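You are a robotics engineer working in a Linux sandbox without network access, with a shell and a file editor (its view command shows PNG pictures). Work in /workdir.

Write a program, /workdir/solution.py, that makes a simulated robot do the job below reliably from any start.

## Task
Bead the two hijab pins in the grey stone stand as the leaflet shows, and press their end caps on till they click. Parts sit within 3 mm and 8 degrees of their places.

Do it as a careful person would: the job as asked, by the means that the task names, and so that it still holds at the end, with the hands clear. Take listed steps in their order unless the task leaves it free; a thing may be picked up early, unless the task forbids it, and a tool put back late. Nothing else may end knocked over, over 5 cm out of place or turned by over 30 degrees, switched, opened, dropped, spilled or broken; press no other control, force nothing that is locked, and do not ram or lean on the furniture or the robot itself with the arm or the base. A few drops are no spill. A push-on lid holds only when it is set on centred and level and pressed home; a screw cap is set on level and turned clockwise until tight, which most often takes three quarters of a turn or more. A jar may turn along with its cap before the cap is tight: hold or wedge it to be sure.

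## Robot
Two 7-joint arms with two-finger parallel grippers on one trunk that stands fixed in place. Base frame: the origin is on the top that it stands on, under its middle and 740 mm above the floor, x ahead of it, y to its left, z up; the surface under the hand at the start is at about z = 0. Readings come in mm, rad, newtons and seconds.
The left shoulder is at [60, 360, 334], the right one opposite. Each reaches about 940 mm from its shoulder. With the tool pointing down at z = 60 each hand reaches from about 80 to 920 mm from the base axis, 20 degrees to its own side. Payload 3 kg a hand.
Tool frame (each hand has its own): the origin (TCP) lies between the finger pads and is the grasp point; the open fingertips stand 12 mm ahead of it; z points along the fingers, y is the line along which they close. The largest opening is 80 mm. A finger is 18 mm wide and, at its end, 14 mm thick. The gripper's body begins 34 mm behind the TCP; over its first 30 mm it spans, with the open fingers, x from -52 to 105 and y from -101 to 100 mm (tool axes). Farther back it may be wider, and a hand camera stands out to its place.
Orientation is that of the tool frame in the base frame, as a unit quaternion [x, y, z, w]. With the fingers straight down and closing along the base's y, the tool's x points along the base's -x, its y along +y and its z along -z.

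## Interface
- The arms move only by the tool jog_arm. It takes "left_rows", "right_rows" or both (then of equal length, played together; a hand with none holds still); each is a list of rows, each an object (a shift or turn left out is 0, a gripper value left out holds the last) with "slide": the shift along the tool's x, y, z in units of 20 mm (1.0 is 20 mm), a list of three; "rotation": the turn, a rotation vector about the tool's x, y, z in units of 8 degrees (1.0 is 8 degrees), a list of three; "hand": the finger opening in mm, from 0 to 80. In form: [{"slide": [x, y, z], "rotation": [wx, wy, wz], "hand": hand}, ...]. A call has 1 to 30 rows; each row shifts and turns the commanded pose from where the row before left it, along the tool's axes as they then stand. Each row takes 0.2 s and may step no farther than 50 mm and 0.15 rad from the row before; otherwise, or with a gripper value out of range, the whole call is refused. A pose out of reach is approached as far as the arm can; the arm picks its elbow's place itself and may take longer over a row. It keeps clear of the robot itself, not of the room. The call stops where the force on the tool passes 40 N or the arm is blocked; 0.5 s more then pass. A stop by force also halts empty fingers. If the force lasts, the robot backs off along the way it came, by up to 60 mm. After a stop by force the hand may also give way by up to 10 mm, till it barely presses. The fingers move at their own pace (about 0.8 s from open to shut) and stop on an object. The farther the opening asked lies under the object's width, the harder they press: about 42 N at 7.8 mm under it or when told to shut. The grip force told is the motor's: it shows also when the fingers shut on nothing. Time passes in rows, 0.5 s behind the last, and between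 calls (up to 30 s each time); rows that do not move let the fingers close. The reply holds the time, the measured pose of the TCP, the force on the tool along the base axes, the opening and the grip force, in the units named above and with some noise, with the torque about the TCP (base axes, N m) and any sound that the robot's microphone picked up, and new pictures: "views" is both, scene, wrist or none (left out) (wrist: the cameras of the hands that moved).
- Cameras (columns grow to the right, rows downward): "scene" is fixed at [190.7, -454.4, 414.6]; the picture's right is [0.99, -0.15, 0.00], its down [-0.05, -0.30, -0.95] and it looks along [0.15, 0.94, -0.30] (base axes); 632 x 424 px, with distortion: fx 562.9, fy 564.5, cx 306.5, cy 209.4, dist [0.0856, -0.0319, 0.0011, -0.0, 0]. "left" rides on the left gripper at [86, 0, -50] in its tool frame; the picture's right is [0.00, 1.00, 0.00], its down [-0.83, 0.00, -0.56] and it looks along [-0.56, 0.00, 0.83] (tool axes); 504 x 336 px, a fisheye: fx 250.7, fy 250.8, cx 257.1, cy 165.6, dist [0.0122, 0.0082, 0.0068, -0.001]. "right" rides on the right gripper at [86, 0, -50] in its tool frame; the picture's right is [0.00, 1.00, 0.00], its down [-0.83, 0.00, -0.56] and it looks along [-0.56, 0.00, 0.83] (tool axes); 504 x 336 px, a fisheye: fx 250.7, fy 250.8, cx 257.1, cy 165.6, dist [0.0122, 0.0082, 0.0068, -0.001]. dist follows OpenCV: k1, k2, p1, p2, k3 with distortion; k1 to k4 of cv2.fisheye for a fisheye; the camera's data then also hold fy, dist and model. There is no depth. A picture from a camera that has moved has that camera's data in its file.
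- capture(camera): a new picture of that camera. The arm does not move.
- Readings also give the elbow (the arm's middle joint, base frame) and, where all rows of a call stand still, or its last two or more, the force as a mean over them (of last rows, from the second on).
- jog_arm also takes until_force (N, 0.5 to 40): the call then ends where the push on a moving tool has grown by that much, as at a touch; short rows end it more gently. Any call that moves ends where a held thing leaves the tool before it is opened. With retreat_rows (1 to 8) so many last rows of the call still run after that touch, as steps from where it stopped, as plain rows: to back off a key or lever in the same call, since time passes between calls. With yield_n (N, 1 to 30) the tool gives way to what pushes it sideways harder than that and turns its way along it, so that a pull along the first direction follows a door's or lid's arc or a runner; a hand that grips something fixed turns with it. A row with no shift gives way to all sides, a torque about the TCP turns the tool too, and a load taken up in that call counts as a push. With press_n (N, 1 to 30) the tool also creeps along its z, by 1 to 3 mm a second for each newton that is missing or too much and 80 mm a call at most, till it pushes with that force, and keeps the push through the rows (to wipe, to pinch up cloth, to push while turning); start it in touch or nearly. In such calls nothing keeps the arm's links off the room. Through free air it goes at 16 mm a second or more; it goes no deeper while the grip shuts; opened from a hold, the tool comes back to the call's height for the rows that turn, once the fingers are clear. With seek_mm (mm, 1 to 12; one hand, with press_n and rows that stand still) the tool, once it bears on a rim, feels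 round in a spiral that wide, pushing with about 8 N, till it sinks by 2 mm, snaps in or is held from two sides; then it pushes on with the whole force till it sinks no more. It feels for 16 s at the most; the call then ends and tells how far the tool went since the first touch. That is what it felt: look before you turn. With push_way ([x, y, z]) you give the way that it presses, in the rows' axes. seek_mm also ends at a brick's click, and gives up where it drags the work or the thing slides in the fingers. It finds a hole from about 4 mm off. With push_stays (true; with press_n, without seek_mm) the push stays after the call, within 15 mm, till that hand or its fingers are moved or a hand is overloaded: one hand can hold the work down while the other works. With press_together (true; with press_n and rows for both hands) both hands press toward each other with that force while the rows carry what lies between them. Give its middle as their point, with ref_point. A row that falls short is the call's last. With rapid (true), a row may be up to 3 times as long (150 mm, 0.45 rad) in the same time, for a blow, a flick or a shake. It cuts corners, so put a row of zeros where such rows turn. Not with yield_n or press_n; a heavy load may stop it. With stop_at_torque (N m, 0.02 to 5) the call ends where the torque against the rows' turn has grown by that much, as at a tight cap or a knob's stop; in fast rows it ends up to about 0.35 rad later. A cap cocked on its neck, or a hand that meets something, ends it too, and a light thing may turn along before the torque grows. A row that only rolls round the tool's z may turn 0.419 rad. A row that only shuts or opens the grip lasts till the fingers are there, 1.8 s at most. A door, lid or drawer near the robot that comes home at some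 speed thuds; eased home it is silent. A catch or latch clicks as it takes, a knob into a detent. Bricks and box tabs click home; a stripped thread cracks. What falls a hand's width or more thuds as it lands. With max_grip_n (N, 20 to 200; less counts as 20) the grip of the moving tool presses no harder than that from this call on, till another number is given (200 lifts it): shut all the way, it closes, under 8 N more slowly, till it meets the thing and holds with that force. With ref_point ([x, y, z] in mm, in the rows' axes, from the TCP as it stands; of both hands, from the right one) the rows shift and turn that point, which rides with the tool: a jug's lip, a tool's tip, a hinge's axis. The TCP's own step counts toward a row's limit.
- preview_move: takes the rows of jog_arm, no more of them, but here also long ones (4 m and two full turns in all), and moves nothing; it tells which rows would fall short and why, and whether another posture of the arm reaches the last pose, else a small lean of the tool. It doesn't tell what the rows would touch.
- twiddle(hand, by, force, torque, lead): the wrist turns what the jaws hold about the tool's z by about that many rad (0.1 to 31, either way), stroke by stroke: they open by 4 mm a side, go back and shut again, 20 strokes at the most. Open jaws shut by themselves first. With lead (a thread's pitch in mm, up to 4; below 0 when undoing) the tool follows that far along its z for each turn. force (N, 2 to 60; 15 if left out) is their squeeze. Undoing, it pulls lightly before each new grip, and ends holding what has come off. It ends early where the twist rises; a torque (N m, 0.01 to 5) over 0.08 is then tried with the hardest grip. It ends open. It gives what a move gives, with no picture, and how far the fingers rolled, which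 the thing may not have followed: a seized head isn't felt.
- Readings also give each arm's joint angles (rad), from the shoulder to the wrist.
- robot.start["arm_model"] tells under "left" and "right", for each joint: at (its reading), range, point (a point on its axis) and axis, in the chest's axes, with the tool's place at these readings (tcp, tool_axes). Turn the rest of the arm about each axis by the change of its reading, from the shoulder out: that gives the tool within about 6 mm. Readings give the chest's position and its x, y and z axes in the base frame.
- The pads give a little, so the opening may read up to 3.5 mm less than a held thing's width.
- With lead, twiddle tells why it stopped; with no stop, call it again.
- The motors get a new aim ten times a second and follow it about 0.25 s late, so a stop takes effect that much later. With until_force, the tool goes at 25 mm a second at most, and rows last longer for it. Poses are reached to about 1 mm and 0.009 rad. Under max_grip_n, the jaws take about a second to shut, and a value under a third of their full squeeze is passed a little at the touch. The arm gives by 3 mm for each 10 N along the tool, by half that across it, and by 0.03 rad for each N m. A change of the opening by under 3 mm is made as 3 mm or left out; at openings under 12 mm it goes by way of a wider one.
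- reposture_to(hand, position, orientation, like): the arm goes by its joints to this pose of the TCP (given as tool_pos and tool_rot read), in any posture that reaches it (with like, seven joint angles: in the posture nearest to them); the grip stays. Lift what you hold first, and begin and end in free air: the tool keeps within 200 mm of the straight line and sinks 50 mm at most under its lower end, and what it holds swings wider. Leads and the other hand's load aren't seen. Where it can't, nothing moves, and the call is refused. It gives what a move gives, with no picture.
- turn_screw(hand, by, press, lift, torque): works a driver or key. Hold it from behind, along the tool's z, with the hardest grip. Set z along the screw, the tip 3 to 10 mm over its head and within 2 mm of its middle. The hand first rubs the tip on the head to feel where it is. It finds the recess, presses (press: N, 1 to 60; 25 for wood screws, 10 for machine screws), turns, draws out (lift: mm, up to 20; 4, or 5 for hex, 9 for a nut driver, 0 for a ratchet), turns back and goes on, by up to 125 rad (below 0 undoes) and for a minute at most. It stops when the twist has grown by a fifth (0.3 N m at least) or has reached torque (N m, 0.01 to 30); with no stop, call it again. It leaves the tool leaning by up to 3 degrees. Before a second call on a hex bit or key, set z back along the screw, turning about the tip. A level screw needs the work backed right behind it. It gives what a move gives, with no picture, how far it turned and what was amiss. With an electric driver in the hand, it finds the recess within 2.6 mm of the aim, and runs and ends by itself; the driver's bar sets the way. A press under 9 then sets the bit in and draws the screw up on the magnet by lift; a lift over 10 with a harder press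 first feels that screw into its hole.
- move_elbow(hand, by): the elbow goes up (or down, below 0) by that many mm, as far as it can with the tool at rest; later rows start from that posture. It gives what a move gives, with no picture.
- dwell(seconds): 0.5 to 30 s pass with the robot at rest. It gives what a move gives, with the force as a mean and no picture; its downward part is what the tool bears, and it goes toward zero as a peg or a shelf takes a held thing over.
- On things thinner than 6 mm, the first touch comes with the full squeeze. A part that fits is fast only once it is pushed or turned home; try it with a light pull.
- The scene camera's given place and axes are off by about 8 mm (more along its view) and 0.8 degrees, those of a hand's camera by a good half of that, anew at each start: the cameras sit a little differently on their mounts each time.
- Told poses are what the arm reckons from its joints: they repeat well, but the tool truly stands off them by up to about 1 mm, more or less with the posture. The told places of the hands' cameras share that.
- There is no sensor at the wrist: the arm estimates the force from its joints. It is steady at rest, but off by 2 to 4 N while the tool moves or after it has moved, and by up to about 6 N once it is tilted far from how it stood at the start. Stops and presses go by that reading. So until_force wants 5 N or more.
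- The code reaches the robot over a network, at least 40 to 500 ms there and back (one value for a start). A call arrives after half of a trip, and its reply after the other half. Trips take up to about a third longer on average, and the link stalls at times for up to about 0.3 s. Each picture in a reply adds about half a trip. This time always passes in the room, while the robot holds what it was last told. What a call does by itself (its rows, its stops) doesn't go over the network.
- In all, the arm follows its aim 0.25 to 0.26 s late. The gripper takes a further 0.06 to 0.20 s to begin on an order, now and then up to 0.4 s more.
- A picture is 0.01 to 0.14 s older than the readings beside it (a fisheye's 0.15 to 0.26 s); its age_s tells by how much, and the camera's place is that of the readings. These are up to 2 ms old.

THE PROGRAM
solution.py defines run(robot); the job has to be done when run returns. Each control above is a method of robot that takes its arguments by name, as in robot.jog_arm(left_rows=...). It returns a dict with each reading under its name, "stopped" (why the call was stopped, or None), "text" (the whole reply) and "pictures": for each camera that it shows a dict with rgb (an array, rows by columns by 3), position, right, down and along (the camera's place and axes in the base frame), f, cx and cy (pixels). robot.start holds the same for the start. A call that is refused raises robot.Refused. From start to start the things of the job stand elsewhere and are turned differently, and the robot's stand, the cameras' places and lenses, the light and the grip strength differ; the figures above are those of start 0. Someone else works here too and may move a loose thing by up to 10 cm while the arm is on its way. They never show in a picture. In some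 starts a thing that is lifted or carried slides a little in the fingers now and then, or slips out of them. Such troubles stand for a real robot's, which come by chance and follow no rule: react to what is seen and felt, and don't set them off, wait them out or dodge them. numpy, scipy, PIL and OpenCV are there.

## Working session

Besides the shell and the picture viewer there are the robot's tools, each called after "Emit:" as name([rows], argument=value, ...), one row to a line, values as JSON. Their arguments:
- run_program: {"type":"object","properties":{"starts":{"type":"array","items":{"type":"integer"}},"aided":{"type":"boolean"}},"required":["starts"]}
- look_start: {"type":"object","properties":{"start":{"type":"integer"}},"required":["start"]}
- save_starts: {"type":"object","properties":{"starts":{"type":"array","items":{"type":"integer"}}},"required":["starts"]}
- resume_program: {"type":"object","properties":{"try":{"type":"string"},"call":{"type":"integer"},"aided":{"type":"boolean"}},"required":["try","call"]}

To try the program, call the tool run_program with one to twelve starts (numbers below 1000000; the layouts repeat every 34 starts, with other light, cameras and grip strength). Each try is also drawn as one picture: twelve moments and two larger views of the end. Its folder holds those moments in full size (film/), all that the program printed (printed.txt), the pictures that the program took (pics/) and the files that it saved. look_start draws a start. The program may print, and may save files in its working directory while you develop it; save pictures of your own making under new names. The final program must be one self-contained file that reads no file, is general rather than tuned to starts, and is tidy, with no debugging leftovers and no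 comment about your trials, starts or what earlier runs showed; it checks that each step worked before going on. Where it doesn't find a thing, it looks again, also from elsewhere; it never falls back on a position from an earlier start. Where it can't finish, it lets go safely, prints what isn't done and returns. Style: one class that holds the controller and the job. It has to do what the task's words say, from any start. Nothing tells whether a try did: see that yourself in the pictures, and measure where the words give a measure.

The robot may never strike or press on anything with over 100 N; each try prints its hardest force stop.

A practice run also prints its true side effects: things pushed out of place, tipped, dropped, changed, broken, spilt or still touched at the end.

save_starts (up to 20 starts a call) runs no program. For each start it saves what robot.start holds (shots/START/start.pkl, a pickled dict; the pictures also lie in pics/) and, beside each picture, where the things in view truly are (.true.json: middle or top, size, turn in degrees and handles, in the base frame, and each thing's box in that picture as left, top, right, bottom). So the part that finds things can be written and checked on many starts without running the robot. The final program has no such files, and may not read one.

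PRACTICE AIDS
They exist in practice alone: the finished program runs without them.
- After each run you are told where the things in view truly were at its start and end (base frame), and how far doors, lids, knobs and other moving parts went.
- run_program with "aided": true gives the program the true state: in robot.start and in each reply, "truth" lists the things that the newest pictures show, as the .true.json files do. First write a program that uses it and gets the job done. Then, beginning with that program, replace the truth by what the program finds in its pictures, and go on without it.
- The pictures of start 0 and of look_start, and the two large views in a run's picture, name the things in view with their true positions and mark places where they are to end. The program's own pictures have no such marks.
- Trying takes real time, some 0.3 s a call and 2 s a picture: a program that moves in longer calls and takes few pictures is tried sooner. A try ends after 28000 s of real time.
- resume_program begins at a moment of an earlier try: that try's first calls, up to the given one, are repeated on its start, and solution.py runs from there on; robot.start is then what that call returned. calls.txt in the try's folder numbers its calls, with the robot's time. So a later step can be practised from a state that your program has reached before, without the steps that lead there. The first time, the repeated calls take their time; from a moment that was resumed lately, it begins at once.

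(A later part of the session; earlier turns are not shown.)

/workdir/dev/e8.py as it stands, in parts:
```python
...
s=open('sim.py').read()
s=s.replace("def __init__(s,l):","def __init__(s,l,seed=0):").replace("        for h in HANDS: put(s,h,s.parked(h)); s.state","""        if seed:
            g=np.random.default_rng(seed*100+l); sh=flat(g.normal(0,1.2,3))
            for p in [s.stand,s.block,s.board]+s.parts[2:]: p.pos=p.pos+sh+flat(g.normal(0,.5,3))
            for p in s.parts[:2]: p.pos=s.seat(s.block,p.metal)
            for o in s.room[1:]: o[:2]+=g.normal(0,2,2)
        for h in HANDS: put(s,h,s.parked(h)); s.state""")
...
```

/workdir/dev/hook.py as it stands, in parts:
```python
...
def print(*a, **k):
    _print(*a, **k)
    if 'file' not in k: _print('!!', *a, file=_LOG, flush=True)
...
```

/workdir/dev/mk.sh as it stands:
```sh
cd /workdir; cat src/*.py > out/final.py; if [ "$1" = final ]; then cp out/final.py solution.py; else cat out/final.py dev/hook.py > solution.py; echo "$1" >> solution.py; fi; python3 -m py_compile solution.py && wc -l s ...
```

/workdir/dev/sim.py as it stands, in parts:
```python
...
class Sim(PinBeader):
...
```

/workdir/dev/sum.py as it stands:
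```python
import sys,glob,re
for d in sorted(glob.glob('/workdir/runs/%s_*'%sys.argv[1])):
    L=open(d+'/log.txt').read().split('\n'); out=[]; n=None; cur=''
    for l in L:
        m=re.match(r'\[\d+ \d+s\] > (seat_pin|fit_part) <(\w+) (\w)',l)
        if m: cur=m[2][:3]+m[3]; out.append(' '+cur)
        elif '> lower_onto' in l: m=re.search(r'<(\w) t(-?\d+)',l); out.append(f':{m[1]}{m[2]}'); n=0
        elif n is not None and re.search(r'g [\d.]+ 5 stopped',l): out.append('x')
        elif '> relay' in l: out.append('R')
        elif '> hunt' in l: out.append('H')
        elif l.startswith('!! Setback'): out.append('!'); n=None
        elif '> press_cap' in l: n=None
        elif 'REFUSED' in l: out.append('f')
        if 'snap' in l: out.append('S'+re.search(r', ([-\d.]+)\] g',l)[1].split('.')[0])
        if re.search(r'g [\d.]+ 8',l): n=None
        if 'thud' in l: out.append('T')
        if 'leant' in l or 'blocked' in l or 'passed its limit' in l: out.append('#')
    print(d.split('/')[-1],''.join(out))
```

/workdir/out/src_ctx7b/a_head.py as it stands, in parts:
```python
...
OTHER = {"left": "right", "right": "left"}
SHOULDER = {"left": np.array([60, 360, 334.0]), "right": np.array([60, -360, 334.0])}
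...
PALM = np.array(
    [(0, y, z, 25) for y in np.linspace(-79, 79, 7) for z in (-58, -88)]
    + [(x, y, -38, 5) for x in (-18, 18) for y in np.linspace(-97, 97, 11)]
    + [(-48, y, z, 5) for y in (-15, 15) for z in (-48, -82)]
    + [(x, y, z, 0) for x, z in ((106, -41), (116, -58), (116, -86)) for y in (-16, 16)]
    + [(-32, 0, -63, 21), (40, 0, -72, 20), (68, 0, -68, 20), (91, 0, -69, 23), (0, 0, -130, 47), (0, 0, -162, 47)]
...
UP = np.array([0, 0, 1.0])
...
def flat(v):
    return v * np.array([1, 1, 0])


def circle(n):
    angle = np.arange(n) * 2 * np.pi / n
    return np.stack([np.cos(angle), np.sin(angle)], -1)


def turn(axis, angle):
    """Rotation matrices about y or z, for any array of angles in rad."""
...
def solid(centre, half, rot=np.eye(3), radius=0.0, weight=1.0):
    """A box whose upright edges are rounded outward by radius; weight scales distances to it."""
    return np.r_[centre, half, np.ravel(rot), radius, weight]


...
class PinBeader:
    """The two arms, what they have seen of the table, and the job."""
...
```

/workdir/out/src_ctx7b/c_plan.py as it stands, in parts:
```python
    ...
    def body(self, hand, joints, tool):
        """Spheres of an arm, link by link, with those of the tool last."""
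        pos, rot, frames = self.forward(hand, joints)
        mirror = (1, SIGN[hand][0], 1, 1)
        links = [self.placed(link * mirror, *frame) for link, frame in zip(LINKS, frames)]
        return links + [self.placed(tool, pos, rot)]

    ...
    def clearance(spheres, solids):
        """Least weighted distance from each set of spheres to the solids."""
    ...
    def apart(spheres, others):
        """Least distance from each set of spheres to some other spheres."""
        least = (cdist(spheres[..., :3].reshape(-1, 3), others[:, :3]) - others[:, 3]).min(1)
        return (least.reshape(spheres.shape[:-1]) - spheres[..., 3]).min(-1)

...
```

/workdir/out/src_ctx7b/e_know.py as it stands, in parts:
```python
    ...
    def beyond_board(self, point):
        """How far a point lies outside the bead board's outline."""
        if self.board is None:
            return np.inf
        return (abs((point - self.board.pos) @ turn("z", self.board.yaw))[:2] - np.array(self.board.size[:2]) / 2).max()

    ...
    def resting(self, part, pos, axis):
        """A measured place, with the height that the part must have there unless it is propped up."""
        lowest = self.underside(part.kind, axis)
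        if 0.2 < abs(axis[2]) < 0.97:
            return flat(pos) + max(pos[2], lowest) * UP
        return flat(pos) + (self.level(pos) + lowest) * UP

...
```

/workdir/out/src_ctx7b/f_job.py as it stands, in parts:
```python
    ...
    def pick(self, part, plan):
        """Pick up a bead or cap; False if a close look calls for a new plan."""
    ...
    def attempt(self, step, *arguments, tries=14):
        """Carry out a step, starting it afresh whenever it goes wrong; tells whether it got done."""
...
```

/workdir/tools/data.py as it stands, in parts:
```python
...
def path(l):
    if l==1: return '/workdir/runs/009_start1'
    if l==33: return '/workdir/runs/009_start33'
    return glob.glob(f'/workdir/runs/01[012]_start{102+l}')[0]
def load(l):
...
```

```bash
cd /workdir; python3 dev/sum.py 035; for s in 180 191; do grep -B7 -A3 "fell short" runs/035_start$s/log.txt | cut -c1-260; done; grep -B14 "slipped" runs/035_start180/log.txt | cut -c1-200; grep -h "S[0-9]" /dev/null; grep -B3 -A1 "snap" runs/034_start158/log.txt | cut -c1-200 | tail -6
```

```text
035_start178  golp:r45xx silp:r35x greb:l45 blub:r35 whib:r35 pinb:r35 redb:r35 blab:r35 whib:r35 golc:l45xS12 silc:l45xxxS9
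035_start180  golp:r25x silp:r15 greb:l35 blub:r25 whib:l25 pinb:l45 redb:r25 blab:l45 whib:l25 golcR! golcHf! golcHR:r25S9 silc:l25xS8
035_start181  golp:r25 silp:r25 greb:l25 blubRHR:r25 whib:l25 pinb:r25 redb:l35 blab:l25 whib:r15 golcHR:l25S7 silc:l25xS11
035_start182  golpf:r25x silp:l25xx greb:l25 blub:l35 whib:r25 pinb:l35 redb:r25 blab:l25 whib:l35 golc:l35S8 silc:l35S11
035_start183  golp:l25x silp:r25x greb:r25 blub:l35 whibR:l25 pinbR:l35 redb:l25 blab:l35 whib:l25 golcR:l35xS12 silc:l35S10
035_start185  golp:r0 silp:r25x greb:r25 blub:r35 whib:r25x pinb:r25 redb:r25 blab:r25 whib:l25 golc:l35S8 silc:l35xS10
035_start186  golp:r25x silp:r0x grebH:r15 blub:r25 whib:r35 pinb:r25 redb:l25 blab:r15 whib:r25 golcf! golcR:l35xS9 silc:l35S9
035_start187  golp:r25 silp:r15x greb:r15 blub:r45 whib:r25 pinb:r15 redb:r35 blab:r35 whib:l25 golc:l35xS12 silc:l45xS12
035_start188  golp:r25 silp:r-15x greb:r25 blub:r25 whib:l35 pinb:r25 redb:l35 blab:r25 whib:r15 golc:l45S15 silc:r25xS9
035_start190  golp:r25 silp:r25 greb:l35 blub:l35 whib:l25 pinb:r25 redb:l35 blab:l35 whib:l35 golc:l45xS10 silc:l45xS16
035_start191  golpf! golp:r25x silp:r25x greb:r25 blub:l25 whib:r25xx pinb:r35 redb:r25 blab:l35 whib:l35 golc:l35xS9 silc:l25S9
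035_start193  golp:l45x silp:l25x greb:l35 blub:l25 whib:l35 pinb:l25 redb:l35 blab:l25 whib:l35 golc:l35xxxS8 silc:l35xxS10
    .382 rep r [216.  383.7 241. ] F [0.0, -2.1, 1.6] g 24.0 
   REFUSED reposture_to it found no way there; nothing moved
    .383 jog r [216.8 388.2 245.2] F [0.5, -2.1, 1.3] g 24.0 15
    .384 jog r [221.4 389.3 246.3] F [-0.3, -1.8, 1.3] g 24.0 15
    .385 jog r [225.4 385.8 246.9] F [0.4, -1.6, 1.1] g 24.0 15
    .386 jog r [225.6 386.2 247. ] F [0.2, -1.8, 1.2] g 24.0 15 right hand out of reach, approached as far as the arm can: row 1 (row 1: the arm would meet the other arm; sho
    .387 jog r [225.6 386.2 247.1] F [0.2, -1.9, 1.1] g 24.0 15 right hand out of reach, approached as far as the arm can: row 1 (row 1: the arm would meet the other arm; sho
!! Setback: the right hand fell short of its aim.
[387 453s] > fit_part <gold cap None >
[387 453s] > hunt <gold cap None >
[387 453s] > hover <r t30 h180 c0.1 p[208. 353.   0.] y0>
    .48 jog r [298.  397.2 175.5] F [-0.4, -0.1, -1.5] g 24.0 15
    .49 jog r [294.7 389.3 186.9] F [-1.4, 0.1, -0.8] g 24.0 15
    .50 jog r [291.6 383.5 200.4] F [-0.6, -0.2, -1.2] g 24.0 15
    .51 jog r [287.7 375.9 212.9] F [-1.2, -0.4, -0.5] g 24.0 15
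    .52 jog r [285.3 368.8 224.9] F [0.3, 0.8, -1.0] g 24.0 15
    .53 jog r [284.2 367.1 226.1] F [0.5, 0.9, -0.6] g 24.0 15 right hand out of reach, approached as far as the arm can: row 1 (row 1: the arm would meet the other arm; sho
    .54 jog r [284.1 367.1 226.2] F [0.6, 0.8, -0.6] g 24.0 15 right hand out of reach, approached as far as the arm can: row 1 (row 1: the arm would meet the other arm; sho
!! Setback: the right hand fell short of its aim.
[54 108s] > seat_pin <gold pin [200.6 152.8  50. ] >
[54 108s] > tune right
[54 108s] > hover <r t30 h135 c0.3 p[301. 421.  52.] y0>
    .355 rep l [330.3 385.3 520. ] F [-0.4, -0.8, 0.2] g 24.0 
    .356 rep r [335.  109.8 286.9] F [0.7, -1.5, 1.6] g 24.0 
    .357 rep r [206.8 353.7 246.5] F [0.4, -1.4, -0.1] g 24.0 
    .358 rep r [241.5 354.9  91.5] F [0.2, 0.0, 1.8] g 24.0 
    .359 rep r [208.4 355.5  57.2] F [0.7, -0.6, 0.8] g 24.0 
    .360 jog r [205.5 345.   57. ] F [0.3, -1.1, 0.8] g 24.0 
    .363 jog r [210.7 365.6  57.2] F [-0.4, -1.4, 1.1] g 24.0 
[365]   inspect <gold cap [208.4 353.8   7.2] > -> True  TRUE [209.0, 356.0, 7.0] tilt 0
[365 425s] > grasp <gold cap [208.4 353.8   7.2] > <r t-10 h350 c3.7 p[209. 356.   7.] y0> [208.35 353.79   7.2 ]
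    .366 jog r [207.6 354.2  57.1] F [0.6, -0.5, 1.1] g 24.0 
    .367 jog r [208.3 354.2  29.7] F [0.3, -1.1, 1.4] g 24.0 
    .368 jog r [207.5 353.2  15.1] F [0.0, -0.4, 2.2] g 24.0 7
    .369 jog r [207.5 353.2  15.2] F [0.0, -0.7, 1.8] g 12.0 
    .370 jog r [207.9 353.1  57.3] F [0.7, -0.9, -0.8] g 0.0  stopped in row 3 (right hand): the held thing left the tool; the commanded pose is now the measured one
!! Setback: the gold cap slipped from the fingers.
--
    .523 jog l [239.8 414.8 144.5] F [2.9, -0.7, 0.8] g 11.9 
    .524 jog l [238.9 416.2 119.1] F [1.2, -0.4, 1.8] g 11.9 7
    .525 jog l [239.9 414.9 118.9] F [3.2, -0.4, 1.1] g 11.9 
    .526 jog l [240.1 415.3 110.1] F [4.0, -0.6, 0.6] g 11.9 5 heard: snap stopped in row 6 (left hand): the force on the tool changed by as much as was asked; the commanded pose now li
[526 802s] > press_cap left
```

```bash
cd /workdir; cat > dev/t9.py <<'E'
import sys; sys.path.insert(0,'/workdir/dev')
from lib import *
b=PinBeader(SimpleNamespace(start={}))
ok=[]
for name in sorted(x.split('/')[-1] for p in ('032','034','035') for x in glob.glob(f'/workdir/runs/{p}_*')):
    rep=pickle.load(open(f'/workdir/runs/{name}/log.pkl','rb'))[5]
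    for n,kind,k,q0,q1,text in rep:
        h=k.get('hand') or ('left' if 'left_rows' in k else 'right')
        def d(q,qo):
            A=b.body(h,np.array(q),PALM); Bo=b.body(OTHER[h],np.array(qo),PALM)
            return min((round(float(b.apart(a,c)),1),i,j) for i,a in enumerate(A) if i>1 for j,c in enumerate(Bo) if j>0)
        if q1 is None: 
            x=min(d(q,q0[OTHER[h]]) for q in np.linspace(q0[h],k['like'],8))
            if x[0]<60: print(name[4:],n,h,'refused',x)
        elif 'meet the other' in text: print(name[4:],n,h,'meet',d(q1[h],q1[OTHER[h]]))
        elif kind[0]=='r':
            x=d(q1[h],q1[OTHER[h]])
            if x[0]<45: ok.append(x)
print(sorted(ok)[:40],len(ok))
E
OMP_NUM_THREADS=1 python3 dev/t9.py; sed -n 1,30p tools/data.py
```

```text
start158 192 right refused (32.9, 6, 1)
start158 198 right meet (33.0, 6, 1)
start175 328 right refused (36.8, 6, 1)
start175 329 right meet (37.9, 6, 1)
start176 61 right refused (32.0, 6, 1)
start180 382 right refused (34.1, 6, 1)
start180 385 right meet (38.5, 6, 1)
start180 386 right meet (38.5, 6, 1)
start182 75 right refused (32.2, 5, 6)
start191 46 right refused (35.8, 5, 6)
start191 52 right meet (46.5, 5, 6)
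start191 53 right meet (46.5, 5, 6)
[(14.4, 6, 1), (14.6, 6, 1), (14.7, 4, 1), (16.7, 6, 1), (17.9, 6, 1), (18.4, 4, 1), (18.8, 4, 1), (20.9, 4, 1), (21.2, 6, 1), (21.5, 6, 1), (22.7, 6, 1), (22.8, 6, 1), (22.8, 6, 1), (22.8, 6, 1), (22.9, 4, 1), (23.0, 4, 1), (23.0, 4, 1), (23.0, 5, 1), (24.3, 4, 1), (24.4, 6, 1), (24.5, 6, 1), (24.8, 4, 1), (25.0, 4, 1), (25.6, 6, 1), (25.8, 4, 1), (25.8, 4, 1), (26.1, 6, 1), (26.1, 6, 1), (26.3, 4, 1), (26.4, 4, 1), (26.6, 6, 1), (26.8, 4, 1), (27.1, 4, 1), (27.4, 4, 1), (27.6, 4, 1), (27.7, 6, 1), (28.2, 6, 1), (28.2, 6, 1), (28.3, 6, 1), (28.5, 4, 1)] 218
import pickle,glob,numpy as np,sys
sys.path.insert(0,'/workdir/tools')
NAMES=['green','white','red','white','blue','pink','black','gold','silver']
def path(l):
    if l==1: return '/workdir/runs/009_start1'
    if l==33: return '/workdir/runs/009_start33'
    return glob.glob(f'/workdir/runs/01[012]_start{102+l}')[0]
def load(l):
    L=[e for e in pickle.load(open(path(l)+'/log.pkl','rb')) if e['cam']!='scene']
    T={}
    for e in L:
        for t in e['truth'] or []:
            k=(t['name'],)+tuple(t['centre'][:2])
            if not any(q[0]==k[0] and abs(q[1]-k[1])+abs(q[2]-k[2])<5 for q in T): T[k]=t
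    return L,list(T.values())
```

```bash
cd /workdir; cat > dev/syn.py <<'E'
from sim import *
import os,sim
if not os.path.exists('/workdir/out/lay.pkl'):
    pickle.dump([{k:v for k,v in vars(Sim(l)).items() if k in('room','stand','block','board','parts','edge')} for l in range(34)],open('/workdir/out/lay.pkl','wb'))
LAY=[SimpleNamespace(**d) for d in pickle.load(open('/workdir/out/lay.pkl','rb'))]
org=lambda L:np.array([L.room[6][0],L.edge,0])
def foot(box):
    half=np.array(box.size)/2; return np.c_[np.clip(np.c_[130*circle(60),np.zeros(60)],-half,half)@turn('z',box.yaw).T+box.pos+3*UP,np.zeros(60)]
def sol(box): half=np.array(box.size)/2; return solid(box.pos+half[2]*UP,half+(0,0,20),turn('z',box.yaw))
BASES=[solid(flat(s),(0,0,99),radius=78) for s in SHOULDER.values()]+[solid((-45,0,0),(0,0,99),radius=70)]
def gaps(S):
    room=np.r_[S.room[1:],BASES]; room[:,16]=1
    g={'sb':S.clearance(foot(S.stand),[sol(S.block)]),'sr':S.clearance(foot(S.stand),room),'sd':S.clearance(foot(S.stand),[sol(S.board)])}
    P=np.array([p.pos for p in S.parts[2:]]); Q=np.c_[P,0*P[:,0]][:,None]
    g['pp']=(cdist(P,P)+999*np.eye(9)).min(); g['ps']=S.clearance(Q,[sol(S.stand)]).min(); g['pb']=S.clearance(Q,[sol(S.block)]).min(); g['pr']=S.clearance(Q,room).min()
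    return g
class Syn(Sim):
    def __init__(s,n):
        g=np.random.default_rng(n); super().__init__(int(g.integers(34)),1+n%7); o=org(s); pick=lambda:LAY[g.integers(34)]
        room=np.r_[s.room[1:],BASES]; room[:,16]=1
        while 1:
            L=pick(); s.stand.pos=L.stand.pos-org(L)+o+flat(g.normal(0,25,3)); s.stand.yaw=g.uniform(0,7)
            x=gaps(s)
            if x['sb']>MIN['sb'] and x['sr']>MIN['sr'] and x['sd']>MIN['sd']: break
        done=[]
        for k,p in enumerate(s.parts[2:],2):
            while 1:
                L=pick(); p.pos=flat(L.parts[k].pos-org(L)+o+g.normal(0,20,3)); p.axis=UP; Q=np.r_[p.pos+5*UP,0][None]
                if all(np.linalg.norm(p.pos-q)>MIN['pp'] for q in done) and s.clearance(Q,[sol(s.stand),sol(s.block)])>min(MIN['ps'],MIN['pb']) and s.clearance(Q,room)>MIN['pr'] and not -3<s.beyond_board(p.pos)<9: break
            done.append(p.pos); p.pos=s.resting(p,p.pos,UP)
MIN=dict(sb=20,sr=20,sd=5,pp=30,ps=25,pb=25,pr=25)
if __name__=='__main__':
  if sys.argv[1]=='stat':
    G=[gaps(Sim(l)) for l in range(34)]
    for k in G[0]: print(k,np.sort([g[k] for g in G])[:8].round())
  else:
   for n in range(*map(int,sys.argv[1:])):
    S=sim.S=Syn(n); t=time.time()
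    for p in S.parts[2:]: S.attempt(S.bring_out,p,tries=4)
    if S.log: S.log.append('|')
    for p in S.parts:
        if not S.attempt(S.seat_pin if p.kind=='pin' else S.fit_part,p): S.log.append(f'FAIL {p.name}{p.pos} stand{S.stand.pos}'); break
    S.attempt(S.put_back)
    if max(np.linalg.norm(b.aside) for b in (S.stand,S.block))>20: S.log.append('ASIDE')
    print(n,round(time.time()-t),f'{S.len:.1f}/{S.n}',*S.log,flush=True)
E
sh dev/mk.sh; cd dev; OMP_NUM_THREADS=1 python3 syn.py stat
```

```text
1871 solution.py
sb [19. 21. 24. 25. 26. 27. 40. 42.]
sr [23. 29. 37. 38. 39. 42. 43. 45.]
sd [33. 36. 38. 45. 45. 51. 52. 53.]
pp [38. 38. 38. 39. 41. 41. 42. 43.]
ps [25. 32. 35. 35. 35. 38. 39. 42.]
pb [26. 27. 35. 36. 41. 43. 44. 47.]
pr [19. 20. 21. 22. 23. 25. 25. 26.]
```

```bash
cd /workdir/dev; sed -i 's/^MIN=.*/MIN=dict(sb=19,sr=22,sd=30,pp=36,ps=25,pb=25,pr=19)/' syn.py; (OMP_NUM_THREADS=1 timeout 2400 python3 syn.py 1000 1100 2 > ../out/s0.txt 2>&1 & OMP_NUM_THREADS=1 timeout 2400 python3 syn.py 1001 1100 2 > ../out/s1.txt 2>&1; wait); cat ../out/s0.txt ../out/s1.txt | awk 'NF>3' | cut -c1-300; cat ../out/s[01].txt | wc -l
```

```text
Still running in the background as job /tmp/bash_jobs.1000/58006d1a31f7 (pid 8812).
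```

```bash
cd /workdir/dev; cat ../out/s0.txt ../out/s1.txt | awk 'NF>3' | cut -c1-330; cat ../out/s[01].txt | wc -l
```

```text
1000 20 4.2/15 R[361 188]r0y0w0
1002 80 5.4/19 R[116 263]l52y30w0 Sstand[ 43. -25.]l60 R[175 496]l39y-30w0 Sstand[-43.  26.]l60
1004 17 2.7/16 R[302 288]r0y0w0 R[187 315]r52y0w0
1006 30 3.6/14 R[168 409]l52y-30w0
1008 21 7.3/21 R[313 381]l10y0w0
1010 22 5.8/15 R[357 513]l-29y0w0 |
1012 25 5.2/15 R[188 293]r-10y-30w0
1018 61 5.5/21 Setback: no clear way for the left arm. R[261 473]l27y0w2
1030 95 13.0/27 R[246 530]l10y0w0 R[150 480]l-22y30w2 Setback: no clear way for the left arm.
1032 29 4.6/17 R[178 320]l52y0w0
1034 24 4.6/18 R[209 437]l27y0w0
1038 27 7.2/19 R[406 526]l52y0w2 R[151 457]l45y0w0
1040 53 4.8/20 Sstand[50.  5.]l60 R[188 333]r-29y0w0 Sstand[-49.  -5.]l60
1046 20 4.4/11 R[327 133]r0y0w0
1048 13 1.6/13 R[219 351]r0y0w0 |
1052 26 4.7/23 R[183 236]r0y0w0
1054 24 5.2/19 R[308  33]l0y0w0
1058 33 7.5/21 R[202 468]l52y0w2
1060 204 1.0/3 Setback: no hand can get at the silver cap. FAIL silver cap[129.93 429.25   7.2 ] stand[128.94 249.57   0.  ]
1062 28 2.9/17 R[251 441]r20y0w0
1064 36 5.7/17 Sstand[ 42. -27.]r0 R[210 371]r-10y0w0 Sstand[-42.  28.]l25 |
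1068 17 7.1/18 R[193 387]r-22y0w0
1072 35 9.7/23 R[474 566]l27y0w0
1074 31 3.0/17 R[193 321]r0y-30w2 |
1076 78 3.7/16 Sblock[ 20. -77.]r0 R[187 318]r-22y-30w0 Sblock[-19.  78.]r0
1082 15 5.4/17 R[539 429]l-10y0w0
1086 52 3.8/16 Sstand[43. 25.]l45 R[190 406]r-29y-15w0 Sstand[-43. -25.]l38
1088 52 4.1/22 R[475 420]l20y0w0 R[200 213]r10y0w2 Sblock[ 42. -28.]l25 R[141 276]l52y-15w0 Sblock[-41.  28.]r0
1094 23 4.8/15 R[200 365]r27y-30w0
1096 164 1.6/6 Setback: no hand can get at the silver cap. FAIL silver cap[135.16 422.43   7.2 ] stand[262.51 246.01   0.  ]
1098 57 5.2/23 R[478 512]l-29y0w0 Sstand[ 46. -19.]l38 R[176 288]r-29y0w0 Sstand[-46.  19.]l45
1001 39 7.9/30 R[185 421]l33y-30w0 R[234 242]r27y0w0
1007 59 8.3/23 Sstand[50.  4.]r25 R[ 80 213]r-22y0w0 Sstand[-50.  -4.]r25 R[183 355]l52y0w0
1011 13 1.6/13 R[170 385]l52y-30w0
1015 18 7.8/20 R[306 476]l0y0w0
1017 38 4.3/15 R[166 416]l52y-15w0
1029 178 5.3/16 Setback: no hand can get at the silver cap. FAIL silver cap[110.4  447.51   7.2 ] stand[412.6  449.13   0.  ]
1033 186 3.4/10 R[366  52]r33y0w2 Setback: no hand can get at the silver cap. FAIL silver cap[148.06 318.56   7.2 ] stand[239.99 388.96   0.  ]
1037 17 4.2/12 R[207 311]r0y0w0 | R[292 184]r0y0w0
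1041 14 7.1/20 R[561 333]l0y0w0
1043 43 8.2/22 Setback: no clear way for the left arm. R[319 514]l0y0w0
1047 28 2.8/12 R[400 465]l20y0w0
1051 65 2.7/13 Sstand[24. 76.]l45 R[153 317]l52y-30w2 Sstand[-22. -77.]l45
1055 87 3.4/14 Setback: no clear way for the left arm. R[256 492]l10y0w0
1057 208 5.2/22 Sblock[ 42. -27.]r0 R[ 92 257]l52y30w0 Sblock[-42.  27.]r0 R[177 239]r0y0w0 Setback: no hand can get at the silver cap. FAIL silver cap[154.91 469.13   7.2 ] stand[208.56 339.89   0.  ]
1065 81 9.6/29 Sstand[101. 111.]l38 R[163 367]l52y30w2 Sstand[-100. -113.]l38
1075 19 4.6/18 R[218 421]l39y0w0
1077 27 5.4/19 R[208 440]l27y0w0
1079 15 4.8/12 R[436 432]l20y0w0
1085 63 9.0/21 R[155 394]l52y-30w5
1087 89 6.0/18 Sstand[ 81. -82.]l60 R[162 328]l52y30w0 Sstand[-80.  84.]l60
1091 26 5.1/18 R[335  86]r0y0w0 R[371  69]r27y0w2 R[335  48]r33y0w0
96
```

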